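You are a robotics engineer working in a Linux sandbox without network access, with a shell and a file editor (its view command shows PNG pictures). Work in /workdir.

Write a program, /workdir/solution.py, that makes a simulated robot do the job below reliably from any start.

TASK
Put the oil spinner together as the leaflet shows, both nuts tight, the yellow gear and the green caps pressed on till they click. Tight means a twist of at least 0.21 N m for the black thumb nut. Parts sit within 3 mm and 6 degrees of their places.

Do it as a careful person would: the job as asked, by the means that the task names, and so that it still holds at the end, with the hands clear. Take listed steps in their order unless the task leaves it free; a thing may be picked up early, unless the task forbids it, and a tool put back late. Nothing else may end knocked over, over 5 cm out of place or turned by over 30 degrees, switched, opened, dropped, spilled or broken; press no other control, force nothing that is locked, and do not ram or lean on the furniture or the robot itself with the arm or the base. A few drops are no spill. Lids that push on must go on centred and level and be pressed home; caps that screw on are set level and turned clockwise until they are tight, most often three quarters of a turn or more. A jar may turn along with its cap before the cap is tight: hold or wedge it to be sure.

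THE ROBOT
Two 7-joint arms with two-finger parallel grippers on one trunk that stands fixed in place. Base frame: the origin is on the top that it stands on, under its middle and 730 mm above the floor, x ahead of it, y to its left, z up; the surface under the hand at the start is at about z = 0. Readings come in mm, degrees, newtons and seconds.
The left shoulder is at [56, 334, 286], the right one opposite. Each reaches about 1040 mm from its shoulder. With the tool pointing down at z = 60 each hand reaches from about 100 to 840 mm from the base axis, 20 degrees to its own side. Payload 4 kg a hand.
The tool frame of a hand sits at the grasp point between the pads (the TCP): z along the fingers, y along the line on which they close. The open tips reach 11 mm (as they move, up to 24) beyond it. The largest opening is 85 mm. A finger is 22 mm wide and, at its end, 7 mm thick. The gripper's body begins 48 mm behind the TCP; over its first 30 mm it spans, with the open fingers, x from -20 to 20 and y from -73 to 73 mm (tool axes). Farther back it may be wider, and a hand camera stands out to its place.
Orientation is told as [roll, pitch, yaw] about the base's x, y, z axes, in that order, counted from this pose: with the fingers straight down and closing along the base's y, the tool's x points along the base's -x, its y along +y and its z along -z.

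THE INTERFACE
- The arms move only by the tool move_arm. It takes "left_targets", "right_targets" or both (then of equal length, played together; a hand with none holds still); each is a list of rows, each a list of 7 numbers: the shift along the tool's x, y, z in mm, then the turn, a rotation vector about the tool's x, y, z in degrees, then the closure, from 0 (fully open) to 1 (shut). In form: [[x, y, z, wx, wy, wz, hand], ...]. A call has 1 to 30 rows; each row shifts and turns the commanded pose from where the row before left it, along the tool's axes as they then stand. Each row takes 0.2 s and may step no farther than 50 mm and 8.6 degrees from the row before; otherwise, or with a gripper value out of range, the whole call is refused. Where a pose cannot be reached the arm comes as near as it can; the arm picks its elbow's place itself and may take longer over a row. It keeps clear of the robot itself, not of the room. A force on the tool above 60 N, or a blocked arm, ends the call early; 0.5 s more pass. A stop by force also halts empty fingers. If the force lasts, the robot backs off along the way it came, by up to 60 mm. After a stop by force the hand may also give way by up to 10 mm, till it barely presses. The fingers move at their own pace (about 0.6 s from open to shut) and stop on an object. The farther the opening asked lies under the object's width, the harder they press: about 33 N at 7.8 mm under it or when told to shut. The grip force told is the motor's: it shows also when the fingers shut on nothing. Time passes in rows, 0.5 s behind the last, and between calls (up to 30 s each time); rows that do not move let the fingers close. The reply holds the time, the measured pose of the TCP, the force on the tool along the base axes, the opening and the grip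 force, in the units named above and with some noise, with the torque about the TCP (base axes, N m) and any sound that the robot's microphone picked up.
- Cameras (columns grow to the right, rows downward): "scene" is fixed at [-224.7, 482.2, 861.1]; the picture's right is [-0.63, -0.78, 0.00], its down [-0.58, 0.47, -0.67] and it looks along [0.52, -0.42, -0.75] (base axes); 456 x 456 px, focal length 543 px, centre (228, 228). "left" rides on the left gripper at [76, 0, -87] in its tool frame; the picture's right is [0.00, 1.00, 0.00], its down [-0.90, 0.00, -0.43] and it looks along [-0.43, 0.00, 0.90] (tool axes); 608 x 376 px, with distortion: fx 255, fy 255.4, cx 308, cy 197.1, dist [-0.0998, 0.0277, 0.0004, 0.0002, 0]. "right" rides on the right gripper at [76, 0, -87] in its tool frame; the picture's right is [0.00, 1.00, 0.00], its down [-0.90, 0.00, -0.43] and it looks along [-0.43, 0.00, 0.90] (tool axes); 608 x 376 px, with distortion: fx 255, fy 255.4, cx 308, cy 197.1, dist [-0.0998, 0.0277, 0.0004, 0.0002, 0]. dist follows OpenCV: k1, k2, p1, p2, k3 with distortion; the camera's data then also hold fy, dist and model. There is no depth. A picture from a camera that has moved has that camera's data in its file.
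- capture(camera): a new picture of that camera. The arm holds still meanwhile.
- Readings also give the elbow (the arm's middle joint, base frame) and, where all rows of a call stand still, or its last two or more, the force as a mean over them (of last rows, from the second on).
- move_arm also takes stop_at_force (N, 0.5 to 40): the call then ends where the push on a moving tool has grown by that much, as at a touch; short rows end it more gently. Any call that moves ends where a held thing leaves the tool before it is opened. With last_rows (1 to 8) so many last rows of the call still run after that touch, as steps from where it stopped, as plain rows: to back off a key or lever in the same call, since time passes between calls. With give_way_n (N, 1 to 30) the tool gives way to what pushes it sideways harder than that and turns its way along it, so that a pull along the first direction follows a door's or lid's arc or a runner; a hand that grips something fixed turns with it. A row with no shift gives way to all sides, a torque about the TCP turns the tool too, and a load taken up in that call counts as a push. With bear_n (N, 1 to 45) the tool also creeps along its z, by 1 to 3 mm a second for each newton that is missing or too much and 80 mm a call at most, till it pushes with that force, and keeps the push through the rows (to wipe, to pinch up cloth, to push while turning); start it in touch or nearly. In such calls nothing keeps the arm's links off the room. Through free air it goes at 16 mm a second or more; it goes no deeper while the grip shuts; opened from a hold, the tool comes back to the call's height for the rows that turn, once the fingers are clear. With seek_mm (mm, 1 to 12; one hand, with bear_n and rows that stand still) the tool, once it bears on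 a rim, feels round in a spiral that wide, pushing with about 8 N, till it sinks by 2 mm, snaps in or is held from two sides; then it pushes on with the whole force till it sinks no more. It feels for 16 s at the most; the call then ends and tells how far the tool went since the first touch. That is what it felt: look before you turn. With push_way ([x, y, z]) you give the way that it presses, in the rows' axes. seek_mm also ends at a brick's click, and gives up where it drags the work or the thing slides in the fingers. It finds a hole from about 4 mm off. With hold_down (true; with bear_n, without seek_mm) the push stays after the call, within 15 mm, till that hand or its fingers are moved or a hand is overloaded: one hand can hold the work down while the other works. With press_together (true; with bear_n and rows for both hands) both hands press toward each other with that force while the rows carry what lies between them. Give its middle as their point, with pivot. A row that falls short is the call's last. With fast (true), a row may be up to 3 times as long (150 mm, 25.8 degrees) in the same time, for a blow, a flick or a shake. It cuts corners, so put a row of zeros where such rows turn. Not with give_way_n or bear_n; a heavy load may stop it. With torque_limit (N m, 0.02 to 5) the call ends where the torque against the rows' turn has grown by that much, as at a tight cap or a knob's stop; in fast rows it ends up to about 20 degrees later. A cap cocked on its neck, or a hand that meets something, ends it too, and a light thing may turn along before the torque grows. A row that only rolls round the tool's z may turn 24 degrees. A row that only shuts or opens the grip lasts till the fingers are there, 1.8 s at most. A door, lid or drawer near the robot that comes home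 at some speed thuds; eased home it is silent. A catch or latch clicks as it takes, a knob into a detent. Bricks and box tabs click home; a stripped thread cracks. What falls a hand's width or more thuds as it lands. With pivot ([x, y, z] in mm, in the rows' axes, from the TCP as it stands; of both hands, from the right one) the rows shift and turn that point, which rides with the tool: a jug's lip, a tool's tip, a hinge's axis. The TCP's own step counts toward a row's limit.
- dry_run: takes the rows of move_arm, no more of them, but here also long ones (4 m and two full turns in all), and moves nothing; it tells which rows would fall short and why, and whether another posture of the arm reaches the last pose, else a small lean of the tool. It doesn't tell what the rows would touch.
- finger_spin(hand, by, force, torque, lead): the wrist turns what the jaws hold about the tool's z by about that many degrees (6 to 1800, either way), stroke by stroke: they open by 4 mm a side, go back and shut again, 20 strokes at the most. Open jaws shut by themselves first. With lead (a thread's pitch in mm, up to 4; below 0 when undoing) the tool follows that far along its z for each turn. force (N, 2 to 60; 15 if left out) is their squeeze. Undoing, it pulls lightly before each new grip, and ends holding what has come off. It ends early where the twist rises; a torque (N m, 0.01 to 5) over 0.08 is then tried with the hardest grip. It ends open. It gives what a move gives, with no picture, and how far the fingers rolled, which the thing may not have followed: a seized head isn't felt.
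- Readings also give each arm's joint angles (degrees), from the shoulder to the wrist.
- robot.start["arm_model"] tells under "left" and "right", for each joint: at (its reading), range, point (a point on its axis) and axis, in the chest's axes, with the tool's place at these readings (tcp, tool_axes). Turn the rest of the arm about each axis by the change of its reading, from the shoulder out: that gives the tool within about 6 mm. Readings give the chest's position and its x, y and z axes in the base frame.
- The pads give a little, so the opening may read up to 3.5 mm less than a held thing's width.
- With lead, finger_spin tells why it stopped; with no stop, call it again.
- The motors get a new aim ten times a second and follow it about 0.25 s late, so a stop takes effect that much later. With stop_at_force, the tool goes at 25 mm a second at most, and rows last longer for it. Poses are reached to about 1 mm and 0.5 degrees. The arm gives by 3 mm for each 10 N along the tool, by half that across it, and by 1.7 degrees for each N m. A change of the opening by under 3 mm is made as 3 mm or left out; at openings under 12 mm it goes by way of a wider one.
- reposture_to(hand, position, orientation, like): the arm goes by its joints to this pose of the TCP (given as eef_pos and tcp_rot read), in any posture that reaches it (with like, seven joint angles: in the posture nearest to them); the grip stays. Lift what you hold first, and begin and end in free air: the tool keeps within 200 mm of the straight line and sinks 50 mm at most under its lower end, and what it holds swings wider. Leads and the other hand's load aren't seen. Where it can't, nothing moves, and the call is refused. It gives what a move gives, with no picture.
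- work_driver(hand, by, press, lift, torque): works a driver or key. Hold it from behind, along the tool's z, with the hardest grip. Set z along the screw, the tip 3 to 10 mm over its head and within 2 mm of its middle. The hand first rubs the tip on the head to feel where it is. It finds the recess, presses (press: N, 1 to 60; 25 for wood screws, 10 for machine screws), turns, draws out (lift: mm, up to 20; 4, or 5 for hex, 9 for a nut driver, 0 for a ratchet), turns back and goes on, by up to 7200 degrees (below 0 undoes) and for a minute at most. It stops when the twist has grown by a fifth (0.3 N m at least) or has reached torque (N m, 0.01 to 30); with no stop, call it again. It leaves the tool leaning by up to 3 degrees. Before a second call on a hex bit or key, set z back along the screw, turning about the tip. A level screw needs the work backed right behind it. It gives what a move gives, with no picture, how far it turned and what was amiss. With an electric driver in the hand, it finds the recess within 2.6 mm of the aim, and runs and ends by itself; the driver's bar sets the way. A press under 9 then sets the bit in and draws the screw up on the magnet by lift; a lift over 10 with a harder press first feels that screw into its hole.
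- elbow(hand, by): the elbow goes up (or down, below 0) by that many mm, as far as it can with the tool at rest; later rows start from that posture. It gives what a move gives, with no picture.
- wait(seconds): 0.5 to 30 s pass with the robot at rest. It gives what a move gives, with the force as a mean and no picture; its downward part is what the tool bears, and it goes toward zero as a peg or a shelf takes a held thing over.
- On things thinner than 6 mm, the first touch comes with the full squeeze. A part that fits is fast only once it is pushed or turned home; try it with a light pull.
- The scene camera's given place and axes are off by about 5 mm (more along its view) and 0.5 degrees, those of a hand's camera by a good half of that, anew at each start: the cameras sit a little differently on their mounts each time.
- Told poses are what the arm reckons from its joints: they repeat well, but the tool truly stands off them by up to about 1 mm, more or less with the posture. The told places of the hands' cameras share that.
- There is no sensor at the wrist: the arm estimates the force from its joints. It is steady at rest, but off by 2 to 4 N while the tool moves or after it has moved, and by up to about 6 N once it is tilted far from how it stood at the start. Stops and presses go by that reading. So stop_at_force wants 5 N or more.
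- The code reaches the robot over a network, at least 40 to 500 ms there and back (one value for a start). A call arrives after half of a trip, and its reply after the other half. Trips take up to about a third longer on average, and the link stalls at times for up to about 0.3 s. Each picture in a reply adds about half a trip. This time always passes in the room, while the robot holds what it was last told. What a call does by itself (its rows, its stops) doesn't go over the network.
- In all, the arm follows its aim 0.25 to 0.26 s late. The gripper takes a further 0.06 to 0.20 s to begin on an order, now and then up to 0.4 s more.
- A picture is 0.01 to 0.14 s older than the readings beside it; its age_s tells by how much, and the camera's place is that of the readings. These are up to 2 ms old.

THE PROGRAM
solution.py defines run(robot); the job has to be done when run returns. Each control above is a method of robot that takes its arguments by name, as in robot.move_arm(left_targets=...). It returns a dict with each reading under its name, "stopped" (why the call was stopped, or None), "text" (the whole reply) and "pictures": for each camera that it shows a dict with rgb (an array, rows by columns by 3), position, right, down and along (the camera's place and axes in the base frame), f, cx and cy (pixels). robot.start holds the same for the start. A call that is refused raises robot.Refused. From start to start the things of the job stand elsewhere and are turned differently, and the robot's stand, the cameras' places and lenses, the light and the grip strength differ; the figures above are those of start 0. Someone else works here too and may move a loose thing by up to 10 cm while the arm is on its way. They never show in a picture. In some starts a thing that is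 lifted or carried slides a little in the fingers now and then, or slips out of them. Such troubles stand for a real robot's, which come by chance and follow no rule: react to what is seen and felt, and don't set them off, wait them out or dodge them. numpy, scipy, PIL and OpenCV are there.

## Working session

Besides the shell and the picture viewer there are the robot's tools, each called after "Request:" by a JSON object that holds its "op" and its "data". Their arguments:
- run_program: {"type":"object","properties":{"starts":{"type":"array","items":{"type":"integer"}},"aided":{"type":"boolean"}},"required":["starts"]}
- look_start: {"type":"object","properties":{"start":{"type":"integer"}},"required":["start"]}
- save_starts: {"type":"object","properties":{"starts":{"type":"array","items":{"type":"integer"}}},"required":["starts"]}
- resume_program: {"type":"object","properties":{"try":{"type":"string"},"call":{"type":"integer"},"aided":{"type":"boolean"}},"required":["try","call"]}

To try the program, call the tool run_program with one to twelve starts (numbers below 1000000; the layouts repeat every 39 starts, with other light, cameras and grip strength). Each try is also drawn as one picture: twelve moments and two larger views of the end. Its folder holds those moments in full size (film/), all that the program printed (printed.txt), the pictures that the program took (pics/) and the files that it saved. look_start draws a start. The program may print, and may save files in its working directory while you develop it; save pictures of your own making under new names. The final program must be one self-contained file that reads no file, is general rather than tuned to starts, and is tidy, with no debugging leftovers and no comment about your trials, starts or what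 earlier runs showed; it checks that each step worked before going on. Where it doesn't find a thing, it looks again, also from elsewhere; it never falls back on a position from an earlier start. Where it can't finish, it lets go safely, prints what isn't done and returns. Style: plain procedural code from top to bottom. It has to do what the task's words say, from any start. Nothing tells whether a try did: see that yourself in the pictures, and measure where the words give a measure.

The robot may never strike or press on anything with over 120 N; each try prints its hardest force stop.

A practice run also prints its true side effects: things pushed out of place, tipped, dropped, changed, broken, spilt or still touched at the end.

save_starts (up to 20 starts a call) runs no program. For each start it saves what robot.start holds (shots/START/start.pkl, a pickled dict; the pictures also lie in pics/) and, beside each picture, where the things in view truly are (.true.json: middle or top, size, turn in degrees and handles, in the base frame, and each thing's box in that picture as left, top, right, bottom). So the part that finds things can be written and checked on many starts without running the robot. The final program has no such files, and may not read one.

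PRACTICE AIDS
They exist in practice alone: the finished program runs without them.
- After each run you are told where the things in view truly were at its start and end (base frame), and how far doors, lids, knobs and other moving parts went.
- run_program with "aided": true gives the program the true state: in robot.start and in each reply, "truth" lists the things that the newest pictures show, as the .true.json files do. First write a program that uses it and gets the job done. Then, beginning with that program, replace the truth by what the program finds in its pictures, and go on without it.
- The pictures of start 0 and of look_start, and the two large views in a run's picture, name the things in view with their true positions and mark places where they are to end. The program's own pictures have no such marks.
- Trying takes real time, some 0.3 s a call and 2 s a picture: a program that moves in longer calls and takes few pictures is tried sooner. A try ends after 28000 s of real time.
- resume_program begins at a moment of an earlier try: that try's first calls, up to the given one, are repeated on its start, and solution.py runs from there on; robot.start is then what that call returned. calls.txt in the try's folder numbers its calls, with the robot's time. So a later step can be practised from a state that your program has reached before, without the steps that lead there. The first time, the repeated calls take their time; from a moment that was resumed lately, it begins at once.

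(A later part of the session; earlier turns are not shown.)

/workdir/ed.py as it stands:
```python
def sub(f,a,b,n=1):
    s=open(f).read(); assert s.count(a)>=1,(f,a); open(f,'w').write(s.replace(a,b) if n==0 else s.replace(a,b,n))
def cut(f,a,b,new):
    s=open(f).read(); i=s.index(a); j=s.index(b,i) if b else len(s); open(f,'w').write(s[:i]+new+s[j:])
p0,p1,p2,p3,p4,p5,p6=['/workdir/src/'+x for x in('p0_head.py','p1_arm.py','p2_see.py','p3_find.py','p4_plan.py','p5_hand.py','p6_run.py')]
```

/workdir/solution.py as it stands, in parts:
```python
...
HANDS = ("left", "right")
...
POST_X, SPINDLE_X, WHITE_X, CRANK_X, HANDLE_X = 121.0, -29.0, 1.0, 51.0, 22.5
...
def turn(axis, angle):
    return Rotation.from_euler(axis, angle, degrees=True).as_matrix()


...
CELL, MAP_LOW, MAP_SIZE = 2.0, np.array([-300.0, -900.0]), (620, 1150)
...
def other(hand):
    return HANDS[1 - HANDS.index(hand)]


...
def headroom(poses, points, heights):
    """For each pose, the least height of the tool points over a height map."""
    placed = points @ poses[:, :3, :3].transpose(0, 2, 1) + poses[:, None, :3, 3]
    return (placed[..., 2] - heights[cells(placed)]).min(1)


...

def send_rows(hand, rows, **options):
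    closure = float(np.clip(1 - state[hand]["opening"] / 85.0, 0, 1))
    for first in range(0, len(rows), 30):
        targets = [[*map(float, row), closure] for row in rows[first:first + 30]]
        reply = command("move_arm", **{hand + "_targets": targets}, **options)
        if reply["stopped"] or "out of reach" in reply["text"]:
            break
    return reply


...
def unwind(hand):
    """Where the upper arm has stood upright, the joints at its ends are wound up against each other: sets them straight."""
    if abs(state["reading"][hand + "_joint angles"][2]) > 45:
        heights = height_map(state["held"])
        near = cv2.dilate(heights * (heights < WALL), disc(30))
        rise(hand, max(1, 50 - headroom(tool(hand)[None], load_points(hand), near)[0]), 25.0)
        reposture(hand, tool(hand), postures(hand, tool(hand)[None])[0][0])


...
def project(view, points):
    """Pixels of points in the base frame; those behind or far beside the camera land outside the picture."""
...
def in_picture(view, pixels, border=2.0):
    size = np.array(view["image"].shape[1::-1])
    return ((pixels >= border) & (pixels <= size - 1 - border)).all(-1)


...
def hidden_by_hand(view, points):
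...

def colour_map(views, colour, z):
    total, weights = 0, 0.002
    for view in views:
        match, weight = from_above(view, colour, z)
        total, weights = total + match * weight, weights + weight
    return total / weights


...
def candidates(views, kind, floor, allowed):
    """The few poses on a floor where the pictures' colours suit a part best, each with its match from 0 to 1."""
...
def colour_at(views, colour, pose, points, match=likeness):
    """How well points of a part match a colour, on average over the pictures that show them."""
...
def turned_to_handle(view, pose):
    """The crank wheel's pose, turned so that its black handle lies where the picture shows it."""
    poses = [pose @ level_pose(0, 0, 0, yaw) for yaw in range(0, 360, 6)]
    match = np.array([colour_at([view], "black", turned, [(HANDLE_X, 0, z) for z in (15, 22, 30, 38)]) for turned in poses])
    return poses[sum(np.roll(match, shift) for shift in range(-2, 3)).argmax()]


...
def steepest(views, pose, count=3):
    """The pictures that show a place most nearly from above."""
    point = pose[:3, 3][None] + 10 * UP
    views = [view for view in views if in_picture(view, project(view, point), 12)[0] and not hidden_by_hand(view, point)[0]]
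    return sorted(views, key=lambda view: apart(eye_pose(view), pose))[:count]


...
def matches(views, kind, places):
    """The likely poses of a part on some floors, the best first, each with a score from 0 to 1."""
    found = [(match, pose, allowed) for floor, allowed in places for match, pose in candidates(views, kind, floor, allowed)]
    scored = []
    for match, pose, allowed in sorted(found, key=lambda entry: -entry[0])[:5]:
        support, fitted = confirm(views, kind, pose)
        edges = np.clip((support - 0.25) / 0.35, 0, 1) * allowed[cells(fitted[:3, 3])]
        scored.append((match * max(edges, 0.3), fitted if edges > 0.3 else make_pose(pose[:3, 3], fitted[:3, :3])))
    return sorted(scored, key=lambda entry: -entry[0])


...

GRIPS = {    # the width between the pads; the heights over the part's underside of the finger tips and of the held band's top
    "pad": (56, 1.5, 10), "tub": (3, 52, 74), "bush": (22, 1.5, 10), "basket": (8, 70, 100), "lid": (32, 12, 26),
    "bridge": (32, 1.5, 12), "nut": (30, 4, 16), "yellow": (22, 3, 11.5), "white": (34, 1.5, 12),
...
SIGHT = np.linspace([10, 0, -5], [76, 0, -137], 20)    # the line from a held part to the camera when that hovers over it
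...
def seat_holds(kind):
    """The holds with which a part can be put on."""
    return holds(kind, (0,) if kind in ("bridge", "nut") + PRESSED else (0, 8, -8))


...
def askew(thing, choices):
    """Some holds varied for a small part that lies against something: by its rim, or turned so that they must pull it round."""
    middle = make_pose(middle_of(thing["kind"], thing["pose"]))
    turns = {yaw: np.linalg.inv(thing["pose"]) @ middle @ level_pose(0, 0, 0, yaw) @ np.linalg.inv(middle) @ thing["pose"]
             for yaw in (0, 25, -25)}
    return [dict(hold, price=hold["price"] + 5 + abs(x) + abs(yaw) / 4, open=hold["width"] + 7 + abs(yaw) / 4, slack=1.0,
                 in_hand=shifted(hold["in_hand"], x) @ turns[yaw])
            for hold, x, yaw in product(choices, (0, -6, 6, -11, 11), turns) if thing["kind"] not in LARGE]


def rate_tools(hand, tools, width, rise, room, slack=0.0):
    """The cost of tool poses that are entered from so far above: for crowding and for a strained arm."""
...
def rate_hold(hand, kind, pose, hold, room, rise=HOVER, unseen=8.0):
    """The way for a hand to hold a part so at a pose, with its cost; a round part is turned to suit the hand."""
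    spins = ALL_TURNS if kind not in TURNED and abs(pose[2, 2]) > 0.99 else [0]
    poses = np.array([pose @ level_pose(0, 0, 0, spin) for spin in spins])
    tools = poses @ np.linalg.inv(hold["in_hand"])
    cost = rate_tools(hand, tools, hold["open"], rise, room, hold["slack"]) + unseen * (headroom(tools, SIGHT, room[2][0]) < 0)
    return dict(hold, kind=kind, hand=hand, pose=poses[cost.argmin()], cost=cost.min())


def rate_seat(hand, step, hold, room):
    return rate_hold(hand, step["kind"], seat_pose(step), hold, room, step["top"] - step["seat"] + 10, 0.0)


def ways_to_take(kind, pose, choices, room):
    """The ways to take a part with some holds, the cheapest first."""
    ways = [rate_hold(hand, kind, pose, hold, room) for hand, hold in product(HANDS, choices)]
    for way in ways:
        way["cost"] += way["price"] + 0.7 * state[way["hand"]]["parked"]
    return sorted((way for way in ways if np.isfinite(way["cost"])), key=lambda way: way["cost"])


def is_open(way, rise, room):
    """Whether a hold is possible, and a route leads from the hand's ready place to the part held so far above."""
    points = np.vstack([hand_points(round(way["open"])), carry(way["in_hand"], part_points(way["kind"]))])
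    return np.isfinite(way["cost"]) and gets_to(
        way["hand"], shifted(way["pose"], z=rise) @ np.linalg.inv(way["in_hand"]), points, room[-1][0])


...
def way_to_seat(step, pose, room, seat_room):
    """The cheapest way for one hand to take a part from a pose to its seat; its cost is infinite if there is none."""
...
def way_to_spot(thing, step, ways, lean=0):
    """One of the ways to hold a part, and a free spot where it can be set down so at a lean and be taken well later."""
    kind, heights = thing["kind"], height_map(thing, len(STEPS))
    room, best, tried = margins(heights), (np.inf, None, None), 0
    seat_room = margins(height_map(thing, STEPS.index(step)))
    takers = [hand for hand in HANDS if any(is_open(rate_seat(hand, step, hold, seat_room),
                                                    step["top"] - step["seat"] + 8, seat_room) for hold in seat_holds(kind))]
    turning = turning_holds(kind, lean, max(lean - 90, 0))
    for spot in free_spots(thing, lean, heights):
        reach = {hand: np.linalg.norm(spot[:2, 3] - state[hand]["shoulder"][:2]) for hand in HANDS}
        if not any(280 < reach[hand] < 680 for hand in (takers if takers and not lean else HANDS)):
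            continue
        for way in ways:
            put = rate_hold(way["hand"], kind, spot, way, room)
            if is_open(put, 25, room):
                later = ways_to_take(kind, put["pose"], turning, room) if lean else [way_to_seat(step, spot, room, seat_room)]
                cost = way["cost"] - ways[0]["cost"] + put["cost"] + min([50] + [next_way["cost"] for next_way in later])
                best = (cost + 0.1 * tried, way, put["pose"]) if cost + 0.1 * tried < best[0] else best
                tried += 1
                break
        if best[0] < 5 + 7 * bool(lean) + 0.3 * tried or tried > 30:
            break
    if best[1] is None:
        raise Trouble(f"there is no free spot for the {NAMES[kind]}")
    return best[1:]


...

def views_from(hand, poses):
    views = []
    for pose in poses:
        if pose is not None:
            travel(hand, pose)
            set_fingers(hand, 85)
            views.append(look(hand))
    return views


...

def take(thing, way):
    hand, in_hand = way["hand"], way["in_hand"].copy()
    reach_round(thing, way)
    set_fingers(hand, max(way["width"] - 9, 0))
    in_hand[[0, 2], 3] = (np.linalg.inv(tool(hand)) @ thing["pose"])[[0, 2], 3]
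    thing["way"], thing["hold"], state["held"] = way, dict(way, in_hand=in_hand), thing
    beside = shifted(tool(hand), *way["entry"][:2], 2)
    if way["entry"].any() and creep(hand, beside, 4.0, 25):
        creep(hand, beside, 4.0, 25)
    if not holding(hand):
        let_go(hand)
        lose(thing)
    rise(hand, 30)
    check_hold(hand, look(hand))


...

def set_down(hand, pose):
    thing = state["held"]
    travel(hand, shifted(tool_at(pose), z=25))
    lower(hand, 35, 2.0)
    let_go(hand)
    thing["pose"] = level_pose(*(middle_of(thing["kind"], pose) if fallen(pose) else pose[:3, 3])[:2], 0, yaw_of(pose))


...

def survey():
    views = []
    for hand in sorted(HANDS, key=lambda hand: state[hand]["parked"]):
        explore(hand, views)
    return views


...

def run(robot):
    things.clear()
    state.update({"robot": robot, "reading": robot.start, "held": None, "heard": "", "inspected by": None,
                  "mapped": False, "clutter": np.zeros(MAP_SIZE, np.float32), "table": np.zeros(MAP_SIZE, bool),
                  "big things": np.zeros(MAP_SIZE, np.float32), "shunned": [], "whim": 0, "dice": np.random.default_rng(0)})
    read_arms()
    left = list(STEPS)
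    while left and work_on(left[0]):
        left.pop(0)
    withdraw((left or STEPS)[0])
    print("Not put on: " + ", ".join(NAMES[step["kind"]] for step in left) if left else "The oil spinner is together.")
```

```bash
cd /workdir; python3 - <<'E'
from ed import *
sub(p1,'"""Where the upper arm has stood upright, the joints at its ends are wound up against each other: sets them straight."""','"""Sets the upper arm\'s joints straight; where it has stood upright they are wound up against each other."""')
sub(p3,'''    match = np.array([colour_at([view], "black", turned, [(HANDLE_X, 0, z) for z in (15, 22, 30, 38)]) for turned in poses])
''','''    handle = [(HANDLE_X, 0, z) for z in (15, 22, 30, 38)]
    match = np.array([colour_at([view], "black", turned, handle) for turned in poses])
''')
sub(p3,'''    views = [view for view in views if in_picture(view, project(view, point), 12)[0] and not hidden_by_hand(view, point)[0]]
''','''    views = [view for view in views
             if in_picture(view, project(view, point), 12)[0] and not hidden_by_hand(view, point)[0]]
''')
sub(p3,'''    found = [(match, pose, allowed) for floor, allowed in places for match, pose in candidates(views, kind, floor, allowed)]
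''','''    found = [(match, pose, allowed) for floor, allowed in places
             for match, pose in candidates(views, kind, floor, allowed)]
''')
sub(p4,'''GRIPS = {    # the width between the pads; the heights over the part's underside of the finger tips and of the held band's top
''','''# The width between the pads; the heights over the part's underside of the finger tips and of the held band's top.
GRIPS = {
''')
sub(p4,'"""Some holds varied for a small part that lies against something: by its rim, or turned so that they must pull it round."""','"""Some holds varied for a small part that lies against something: by its rim, or turned so as to pull it round."""')
sub(p4,'''    cost = rate_tools(hand, tools, hold["open"], rise, room, hold["slack"]) + unseen * (headroom(tools, SIGHT, room[2][0]) < 0)
''','''    cost = rate_tools(hand, tools, hold["open"], rise, room, hold["slack"])
    cost += unseen * (headroom(tools, SIGHT, room[2][0]) < 0)
''')
sub(p4,'''    takers = [hand for hand in HANDS if any(is_open(rate_seat(hand, step, hold, seat_room),
                                                    step["top"] - step["seat"] + 8, seat_room) for hold in seat_holds(kind))]
''','''    over_peg = step["top"] - step["seat"] + 8
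    takers = [hand for hand in HANDS
              if any(is_open(rate_seat(hand, step, hold, seat_room), over_peg, seat_room) for hold in seat_holds(kind))]
''')
sub(p4,'''                later = ways_to_take(kind, put["pose"], turning, room) if lean else [way_to_seat(step, spot, room, seat_room)]
''','''                later = (ways_to_take(kind, put["pose"], turning, room) if lean
                         else [way_to_seat(step, spot, room, seat_room)])
''')
sub(p6,'''                  "big things": np.zeros(MAP_SIZE, np.float32), "shunned": [], "whim": 0, "dice": np.random.default_rng(0)})
''','''                  "big things": np.zeros(MAP_SIZE, np.float32), "shunned": [],
                  "whim": 0, "dice": np.random.default_rng(0)})
''')
sub(p6,'''def run(robot):
''','''def run(robot):
    """Takes the leaflet's steps in their order, withdraws and tells how far it got."""
''')
sub(p6,'''def survey():
''','''def survey():
    """Views of the whole table, by both hands in turn."""
''')
sub(p5,'''def take(thing, way):
''','''def take(thing, way):
    """Grips a part and lifts it, and checks that it has come along."""
''')
sub(p5,'''def set_down(hand, pose):
''','''def set_down(hand, pose):
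    """Lowers the held part onto the table at a pose till it touches, and lets go."""
''')
sub(p5,'''def views_from(hand, poses):
''','''def views_from(hand, poses):
    """Pictures by a hand's camera from those of the poses that there are."""
''')
sub(p3,'''def colour_map(views, colour, z):
''','''def colour_map(views, colour, z):
    """The likeness to a colour on the map at a height, from all pictures."""
''')
sub(p1,'''def send_rows(hand, rows, **options):
''','''def send_rows(hand, rows, **options):
    """Plays rows with the fingers as they were last set, till a call is stopped or falls short."""
''')
E
cat src/p*.py > solution.py; python3 -m py_compile solution.py; wc solution.py; md5sum solution.py
```

```text
  2049  12958 102072 solution.py
1341151c692fbbbe7bacdfc56fe34769  solution.py
```

Request:
{"op": "run_program", "data": {"starts": [1000,1001,1002,1003,1004,1005]}}

```text
start 1000: the program ran to its end; ended at 1781 s after 901 calls; force stops 0; side effects: none; picture: runs/049_start1000/film.png
truly, at the start (base frame, mm): spinner base middle [174.0, 39.0, 77.0], turned 76.0 degrees; red rubber pad middle [474.0, -63.0, 5.0], turned -27.0 degrees; steel tub middle [215.0, 358.0, 37.0], turned -86.0 degrees; brass bush middle [360.0, -408.0, 5.0], turned 114.0 degrees; sieve basket middle [464.0, 364.0, 50.0], turned 158.0 degrees; clear lid middle [437.0, -274.0, 13.0], turned -89.0 degrees; blue gear bridge middle [405.0, 11.0, 19.0], turned -90.0 degrees; white gear middle [199.0, -151.0, 6.0], turned 22.0 degrees; orange crank wheel middle [232.0, -291.0, 23.0], turned 22.0 degrees; small yellow gear middle [309.0, 41.0, 12.0], turned 51.0 degrees; black thumb nut middle [336.0, 152.0, 8.0], turned -109.0 degrees; black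 thumb nut middle [336.0, 256.0, 8.0], turned -6.0 degrees; green axle cap middle [470.0, -129.0, 9.0], turned 15.0 degrees; green axle cap middle [279.0, -160.0, 9.0], turned 150.0 degrees; pink fried cracker middle [346.0, -480.0, 38.0], turned -90.0 degrees; leaflet middle [634.0, 10.0, 133.0], turned -90.0 degrees
truly, at the end (base frame, mm): spinner base middle [174.0, 39.0, 77.0], turned 76.0 degrees; steel tub middle [168.0, 10.0, 61.0], turned -85.0 degrees; clear lid middle [168.0, 11.0, 105.0], turned -27.0 degrees; green axle cap middle [175.0, 39.0, 156.0], turned 156.0 degrees; green axle cap middle [187.0, 88.0, 156.0], turned -171.0 degrees
green cap: the green cap is not where it was
green cap: the green cap is not where it was
green cap: the left hand did not arrive (stopped in row 2 (left hand): the held thing left the tool; the commanded pose is now the measured one)
The oil spinner is together.

start 1001: the program ran to its end; ended at 1613 s after 761 calls; force stops 0; side effects: none; picture: runs/049_start1001/film.png
truly, at the start (base frame, mm): spinner base middle [309.0, 199.0, 77.0], turned -87.0 degrees; red rubber pad middle [129.0, 50.0, 5.0], turned -94.0 degrees; steel tub middle [188.0, 496.0, 37.0], turned -1.0 degrees; brass bush middle [127.0, 166.0, 5.0], turned -164.0 degrees; sieve basket middle [510.0, 563.0, 50.0], turned 126.0 degrees; clear lid middle [379.0, -51.0, 13.0], turned -93.0 degrees; blue gear bridge middle [425.0, 182.0, 19.0], turned -86.0 degrees; white gear middle [198.0, 58.0, 6.0], turned -37.0 degrees; orange crank wheel middle [230.0, -130.0, 23.0], turned 84.0 degrees; small yellow gear middle [318.0, -163.0, 12.0], turned -107.0 degrees; black thumb nut middle [358.0, 408.0,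 8.0], turned -54.0 degrees; black thumb nut middle [504.0, 344.0, 8.0], turned 163.0 degrees; green axle cap middle [202.0, 120.0, 9.0], turned -36.0 degrees; green axle cap middle [271.0, 1.0, 9.0], turned 158.0 degrees; leaflet middle [634.0, 210.0, 133.0], turned -90.0 degrees; pink fried cracker middle [346.0, -280.0, 38.0], turned -90.0 degrees
truly, at the end (base frame, mm): spinner base middle [309.0, 199.0, 77.0], turned -87.0 degrees; steel tub middle [308.0, 227.0, 61.0], turned -149.0 degrees; sieve basket middle [308.0, 228.0, 100.0], turned 76.0 degrees; clear lid middle [308.0, 228.0, 105.0], turned -74.0 degrees; blue gear bridge middle [310.0, 198.0, 141.0], turned -86.0 degrees; white gear middle [310.0, 197.0, 140.0], turned -64.0 degrees; orange crank wheel middle [314.0, 148.0, 157.0], turned -86.0 degrees; small yellow gear middle [308.0, 228.0, 147.0], turned 123.0 degrees; black thumb nut middle [317.0, 78.0, 142.0], turned -134.0 degrees; black thumb nut middle [302.0, 320.0, 142.0], turned -46.0 degrees; green axle cap middle [310.0, 197.0, 156.0], turned -27.0 degrees; green axle cap middle [313.0, 148.0, 156.0], turned -159.0 degrees
sieve basket: the sieve basket is not where it was
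The oil spinner is together.

start 1002: the program ran to its end; ended at 1911 s after 835 calls; force stops 0; side effects: none; picture: runs/049_start1002/film.png
truly, at the start (base frame, mm): spinner base middle [300.0, 108.0, 77.0], turned -89.0 degrees; red rubber pad middle [163.0, 95.0, 5.0], turned -68.0 degrees; steel tub middle [198.0, 435.0, 37.0], turned -82.0 degrees; brass bush middle [236.0, -212.0, 5.0], turned -172.0 degrees; sieve basket middle [395.0, 410.0, 50.0], turned 9.0 degrees; clear lid middle [489.0, -178.0, 13.0], turned -85.0 degrees; blue gear bridge middle [400.0, 112.0, 19.0], turned -91.0 degrees; white gear middle [91.0, -159.0, 6.0], turned 118.0 degrees; orange crank wheel middle [287.0, -113.0, 23.0], turned -51.0 degrees; small yellow gear middle [176.0, -80.0, 12.0], turned 101.0 degrees; black thumb nut middle [111.0, 239.0, 8.0], turned -40.0 degrees; black thumb nut middle [356.0, 292.0, 8.0], turned -97.0 degrees; green axle cap middle [410.0, 275.0, 9.0], turned 67.0 degrees; green axle cap middle [470.0, 57.0, 9.0], turned -44.0 degrees; leaflet middle [616.0, 145.0, 133.0], turned -93.0 degrees; pink fried cracker middle [346.0, -380.0, 38.0], turned -90.0 degrees
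truly, at the end (base frame, mm): spinner base middle [300.0, 108.0, 77.0], turned -89.0 degrees; steel tub middle [299.0, 136.0, 61.0], turned -19.0 degrees; sieve basket middle [299.0, 137.0, 100.0], turned -51.0 degrees; clear lid middle [299.0, 137.0, 105.0], turned -80.0 degrees; blue gear bridge middle [299.0, 109.0, 141.0], turned -89.0 degrees; white gear middle [299.0, 107.0, 140.0], turned 110.0 degrees; orange crank wheel middle [300.0, 58.0, 157.0], turned -89.0 degrees; small yellow gear middle [299.0, 137.0, 147.0], turned 117.0 degrees; black thumb nut middle [301.0, -13.0, 142.0], turned 163.0 degrees; black thumb nut middle [298.0, 229.0, 142.0], turned -155.0 degrees; green axle cap middle [299.0, 108.0, 156.0], turned -6.0 degrees; green axle cap middle [300.0, 58.0, 156.0], turned 47.0 degrees
gear bridge: the left hand did not arrive (stopped in row 4 (left hand): the held thing left the tool; the commanded pose is now the measured one)
gear bridge: the left hand did not arrive (stopped in row 4 (left hand): the held thing left the tool; the commanded pose is now the measured one)
The oil spinner is together.

start 1003: the program ran to its end; ended at 1653 s after 774 calls; force stops 0; side effects: none; picture: runs/049_start1003/film.png
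truly, at the start (base frame, mm): spinner base middle [206.0, -99.0, 77.0], turned -94.0 degrees; red rubber pad middle [-29.0, -260.0, 5.0], turned -72.0 degrees; steel tub middle [70.0, 178.0, 37.0], turned 109.0 degrees; sieve basket middle [258.0, 173.0, 50.0], turned -163.0 degrees; clear lid middle [279.0, -358.0, 13.0], turned -146.0 degrees; blue gear bridge middle [305.0, -89.0, 19.0], turned -90.0 degrees; white gear middle [-8.0, -148.0, 6.0], turned 137.0 degrees; orange crank wheel middle [19.0, -437.0, 23.0], turned -67.0 degrees; small yellow gear middle [354.0, -119.0, 12.0], turned 98.0 degrees; black thumb nut middle [391.0, 111.0, 8.0], turned -101.0 degrees; black thumb nut middle [368.0, 2.0, 8.0], turned -21.0 degrees; green axle cap middle [350.0, -179.0, 9.0], turned 29.0 degrees; leaflet middle [534.0, -90.0, 133.0], turned -90.0 degrees; long cream divider middle [408.0, -580.0, 27.0], turned -90.0 degrees; long cream divider middle [370.0, -580.0, 27.0], turned -90.0 degrees; short brown divider middle [332.0, -580.0, 27.0], turned -90.0 degrees
truly, at the end (base frame, mm): spinner base middle [206.0, -99.0, 77.0], turned -94.0 degrees; steel tub middle [209.0, -70.0, 61.0], turned 72.0 degrees; sieve basket middle [209.0, -70.0, 100.0], turned 175.0 degrees; clear lid middle [209.0, -70.0, 105.0], turned -131.0 degrees; blue gear bridge middle [207.0, -99.0, 141.0], turned -94.0 degrees; white gear middle [207.0, -100.0, 140.0], turned 102.0 degrees; orange crank wheel middle [203.0, -149.0, 157.0], turned -94.0 degrees; small yellow gear middle [209.0, -70.0, 147.0], turned 89.0 degrees; black thumb nut middle [197.0, -220.0, 142.0], turned 136.0 degrees; black thumb nut middle [215.0, 22.0, 142.0], turned 54.0 degrees; green axle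 cap middle [203.0, -150.0, 156.0], turned 29.0 degrees; green axle cap middle [207.0, -100.0, 156.0], turned 81.0 degrees
The oil spinner is together.

start 1004: the program ran to its end; ended at 1430 s after 662 calls; force stops 0; side effects: none; picture: runs/049_start1004/film.png
truly, at the start (base frame, mm): spinner base middle [176.0, 90.0, 77.0], turned -97.0 degrees; red rubber pad middle [133.0, -142.0, 5.0], turned -151.0 degrees; steel tub middle [249.0, 484.0, 37.0], turned 94.0 degrees; brass bush middle [248.0, -160.0, 5.0], turned -12.0 degrees; sieve basket middle [455.0, 457.0, 50.0], turned -9.0 degrees; clear lid middle [538.0, -200.0, 13.0], turned 86.0 degrees; blue gear bridge middle [405.0, 111.0, 19.0], turned -90.0 degrees; white gear middle [461.0, 64.0, 6.0], turned 179.0 degrees; orange crank wheel middle [343.0, -156.0, 23.0], turned -7.0 degrees; small yellow gear middle [299.0, 88.0, 12.0], turned -17.0 degrees; black thumb nut middle [354.0, 55.0, 8.0], turned -145.0 degrees; black thumb nut middle [312.0, 193.0, 8.0], turned -118.0 degrees; green axle cap middle [336.0, 143.0, 9.0], turned -46.0 degrees; green axle cap middle [364.0, 306.0, 9.0], turned 99.0 degrees; leaflet middle [617.0, 119.0, 133.0], turned -86.0 degrees; short brown divider middle [432.0, -380.0, 27.0], turned -90.0 degrees
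truly, at the end (base frame, mm): spinner base middle [176.0, 90.0, 77.0], turned -97.0 degrees; steel tub middle [179.0, 118.0, 61.0], turned -4.0 degrees; sieve basket middle [180.0, 118.0, 100.0], turned -91.0 degrees; clear lid middle [180.0, 119.0, 105.0], turned 137.0 degrees; blue gear bridge middle [177.0, 90.0, 141.0], turned -98.0 degrees; white gear middle [176.0, 89.0, 140.0], turned 96.0 degrees; orange crank wheel middle [170.0, 40.0, 157.0], turned -98.0 degrees; small yellow gear middle [180.0, 118.0, 147.0], turned 67.0 degrees; black thumb nut middle [161.0, -30.0, 142.0], turned -121.0 degrees; black thumb nut middle [192.0, 210.0, 142.0], turned -125.0 degrees; green axle cap middle [176.0, 89.0, 156.0], turned -42.0 degrees; green axle cap middle [170.0, 40.0, 156.0], turned 105.0 degrees
The oil spinner is together.

start 1005: the program ran to its end; ended at 1535 s after 773 calls; force stops 0; side effects: none; picture: runs/049_start1005/film.png
truly, at the start (base frame, mm): spinner base middle [306.0, 47.0, 77.0], turned -93.0 degrees; red rubber pad middle [149.0, -170.0, 5.0], turned 39.0 degrees; steel tub middle [226.0, 385.0, 37.0], turned -42.0 degrees; brass bush middle [463.0, -110.0, 5.0], turned -123.0 degrees; sieve basket middle [443.0, 402.0, 50.0], turned 128.0 degrees; clear lid middle [502.0, -245.0, 13.0], turned 0.0 degrees; blue gear bridge middle [405.0, 61.0, 19.0], turned -90.0 degrees; white gear middle [132.0, -13.0, 6.0], turned 88.0 degrees; orange crank wheel middle [310.0, -184.0, 23.0], turned -145.0 degrees; small yellow gear middle [489.0, -29.0, 12.0], turned -89.0 degrees; black thumb nut middle [483.0, 186.0, 8.0], turned 176.0 degrees; black thumb nut middle [452.0, 136.0, 8.0], turned -87.0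 degrees; green axle cap middle [187.0, 13.0, 9.0], turned 54.0 degrees; green axle cap middle [473.0, 63.0, 9.0], turned 148.0 degrees; leaflet middle [626.0, 91.0, 133.0], turned -90.0 degrees; pink fried cracker middle [346.0, -430.0, 38.0], turned -90.0 degrees
truly, at the end (base frame, mm): spinner base middle [306.0, 47.0, 77.0], turned -93.0 degrees; steel tub middle [307.0, 77.0, 61.0], turned -31.0 degrees; sieve basket middle [307.0, 76.0, 100.0], turned 65.0 degrees; clear lid middle [308.0, 76.0, 105.0], turned 42.0 degrees; blue gear bridge middle [307.0, 47.0, 141.0], turned -92.0 degrees; white gear middle [307.0, 45.0, 140.0], turned 161.0 degrees; orange crank wheel middle [305.0, -4.0, 157.0], turned -92.0 degrees; small yellow gear middle [307.0, 76.0, 147.0], turned 179.0 degrees; black thumb nut middle [312.0, 168.0, 142.0], turned 22.0 degrees; black thumb nut middle [301.0, -74.0, 142.0], turned 134.0 degrees; green axle cap middle [305.0, -4.0, 156.0], turned 120.0 degrees; green axle cap middle [307.0, 46.0, 156.0], turned -109.0 degrees
steel tub: the steel tub is not where it was
green cap: the green cap is not home
The oil spinner is together.
```

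```bash
cd /workdir; ls runs/049_start1000; ls runs/049_start1000/pics | tail -8; head -c 1500 runs/049_start1000/calls.txt; echo; for d in runs/049*; do echo $d $(grep -c -i "snap\|click" $d/calls.txt) $(grep -c -i "crack" $d/calls.txt) $(grep -c -i "thud" $d/calls.txt); done
```

```text
calls.txt
film
film.png
pics
printed.txt
solution.py
939_right.json
939_right.png
942_right.json
942_right.png
954_right.json
954_right.png
960_right.json
960_right.png
1 0.9 s move_arm
2 6.6 s reposture_to
3 8.6 s move_arm
4 13.0 s reposture_to
5 15.9 s move_arm
6 18.7 s move_arm
7 21.6 s move_arm
8 22.4 s move_arm
9 22.6 s capture
10 25.6 s move_arm
11 28.5 s move_arm
12 29.4 s move_arm
13 30.2 s move_arm
14 30.4 s capture
15 33.5 s move_arm
16 34.4 s move_arm
17 34.5 s capture
18 38.1 s move_arm
19 39.0 s move_arm
20 39.1 s capture
21 41.6 s move_arm
22 42.4 s move_arm
23 42.6 s capture
24 45.0 s move_arm
25 49.1 s reposture_to
26 56.6 s reposture_to
27 59.7 s move_arm
28 60.6 s move_arm
29 60.7 s capture
30 63.7 s move_arm
31 66.7 s move_arm
32 67.6 s move_arm
33 68.5 s move_arm
34 68.6 s capture
35 71.2 s move_arm
36 72.1 s move_arm
37 72.2 s capture
38 76.5 s move_arm
39 77.6 s elbow
40 78.7 s move_arm
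41 79.5 s move_arm
42 79.7 s capture
43 82.2 s move_arm
44 83.1 s move_arm
45 83.2 s capture
46 86.5 s move_arm
47 89.4 s move_arm
48 92.2 s move_arm
49 95.1 s move_arm
50 96.4 s move_arm
51 97.3 s elbow
52 98.2 s move_arm
53 98.5 s capture
54 101.4 s move_arm
55 102.2 s move_arm
56 102.4 s capture
57 104.9 s move_arm
58 105.7 s move_arm
59 105.9 s capture
60 109.2 s move_arm
61 112.1 s move_arm
62 113.4 s elbow
63 116.2 s move_arm
64 118.0 s elbow
65 120.8 s move_arm
66 122.8 s elbow
67 123.6 s move_arm
68 124.5 s move_arm
69 124.7 s capture
70 150.8 s move_arm
71 153.9 s move_arm
72 154.9 s elbow
73 157.9 s move_arm
74 159.5 s elbow
75 162.6 s move_arm
76 164.3 s elbow
77 165.6 s move_arm
78 166.9 s elbow
79 167.7 s move_arm
80 167.9 s
runs/049_start1000 0 0 0
runs/049_start1001 0 0 0
runs/049_start1002 0 0 0
runs/049_start1003 0 0 0
runs/049_start1004 0 0 0
runs/049_start1005 0 0 0
```

View /workdir/runs/049_start1000/film.png

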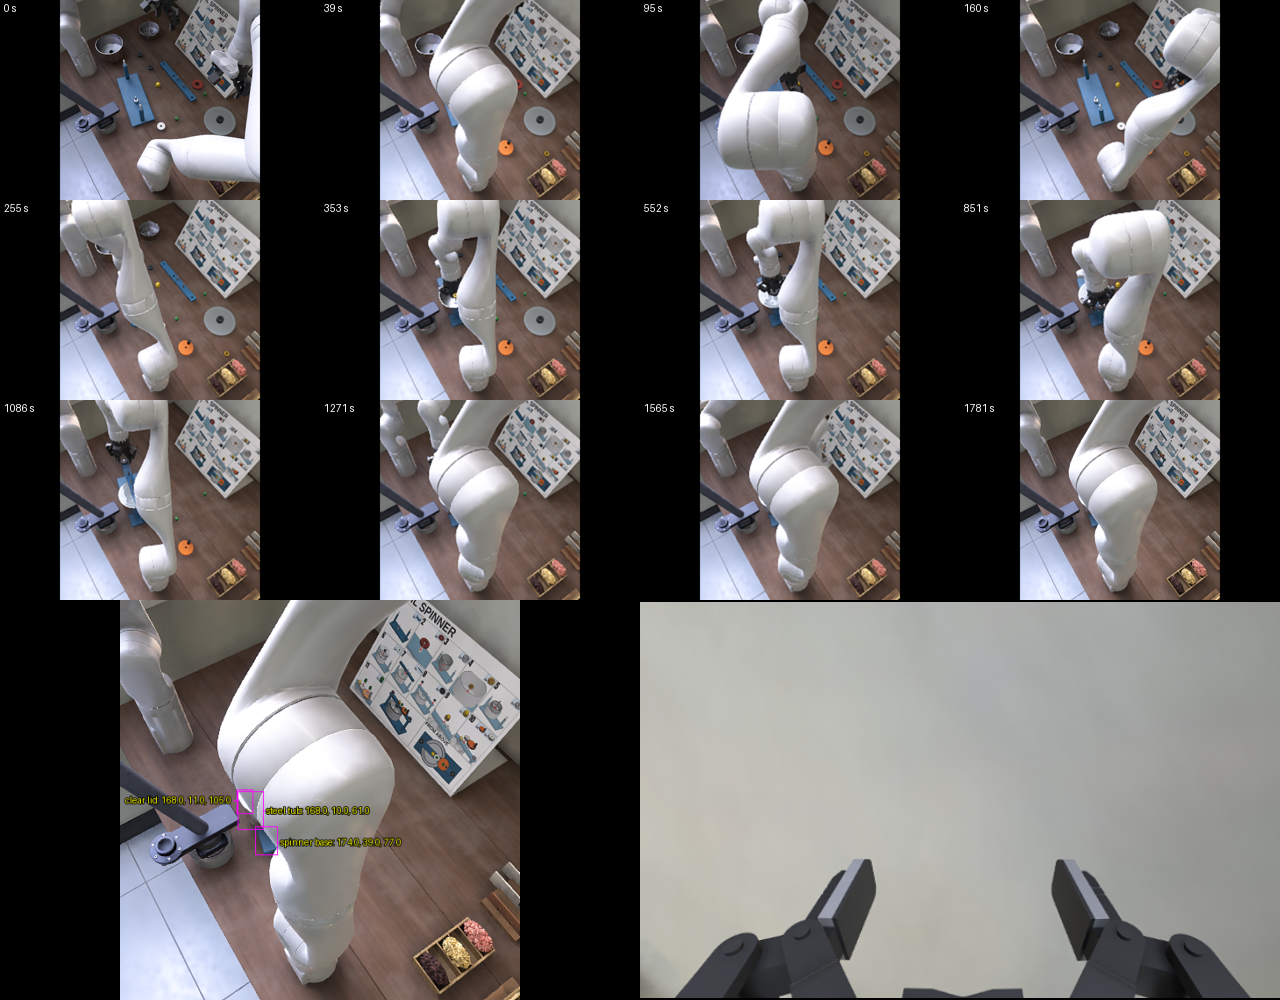

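```bash
cd /workdir; cat > lastpics.py <<'E'
import sys,glob,cv2,numpy as np,os
rows=[]
for d in sys.argv[1:]:
    ps=sorted(glob.glob(d+'/pics/*_left.png')+glob.glob(d+'/pics/*_right.png'),key=lambda p:int(os.path.basename(p).split('_')[0]))[-2:]
    ims=[cv2.imread(p) for p in ps]
    r=np.hstack(ims); cv2.putText(r,d.split('start')[-1],(5,22),0,0.8,(0,0,255),2); rows.append(r)
cv2.imwrite('v/last.png',np.vstack(rows))
E
python3 lastpics.py runs/049_start100[0-2]; cp v/last.png v/last_a.png; python3 lastpics.py runs/049_start100[3-5]; cp v/last.png v/last_b.png
```

```text
(no output)
```

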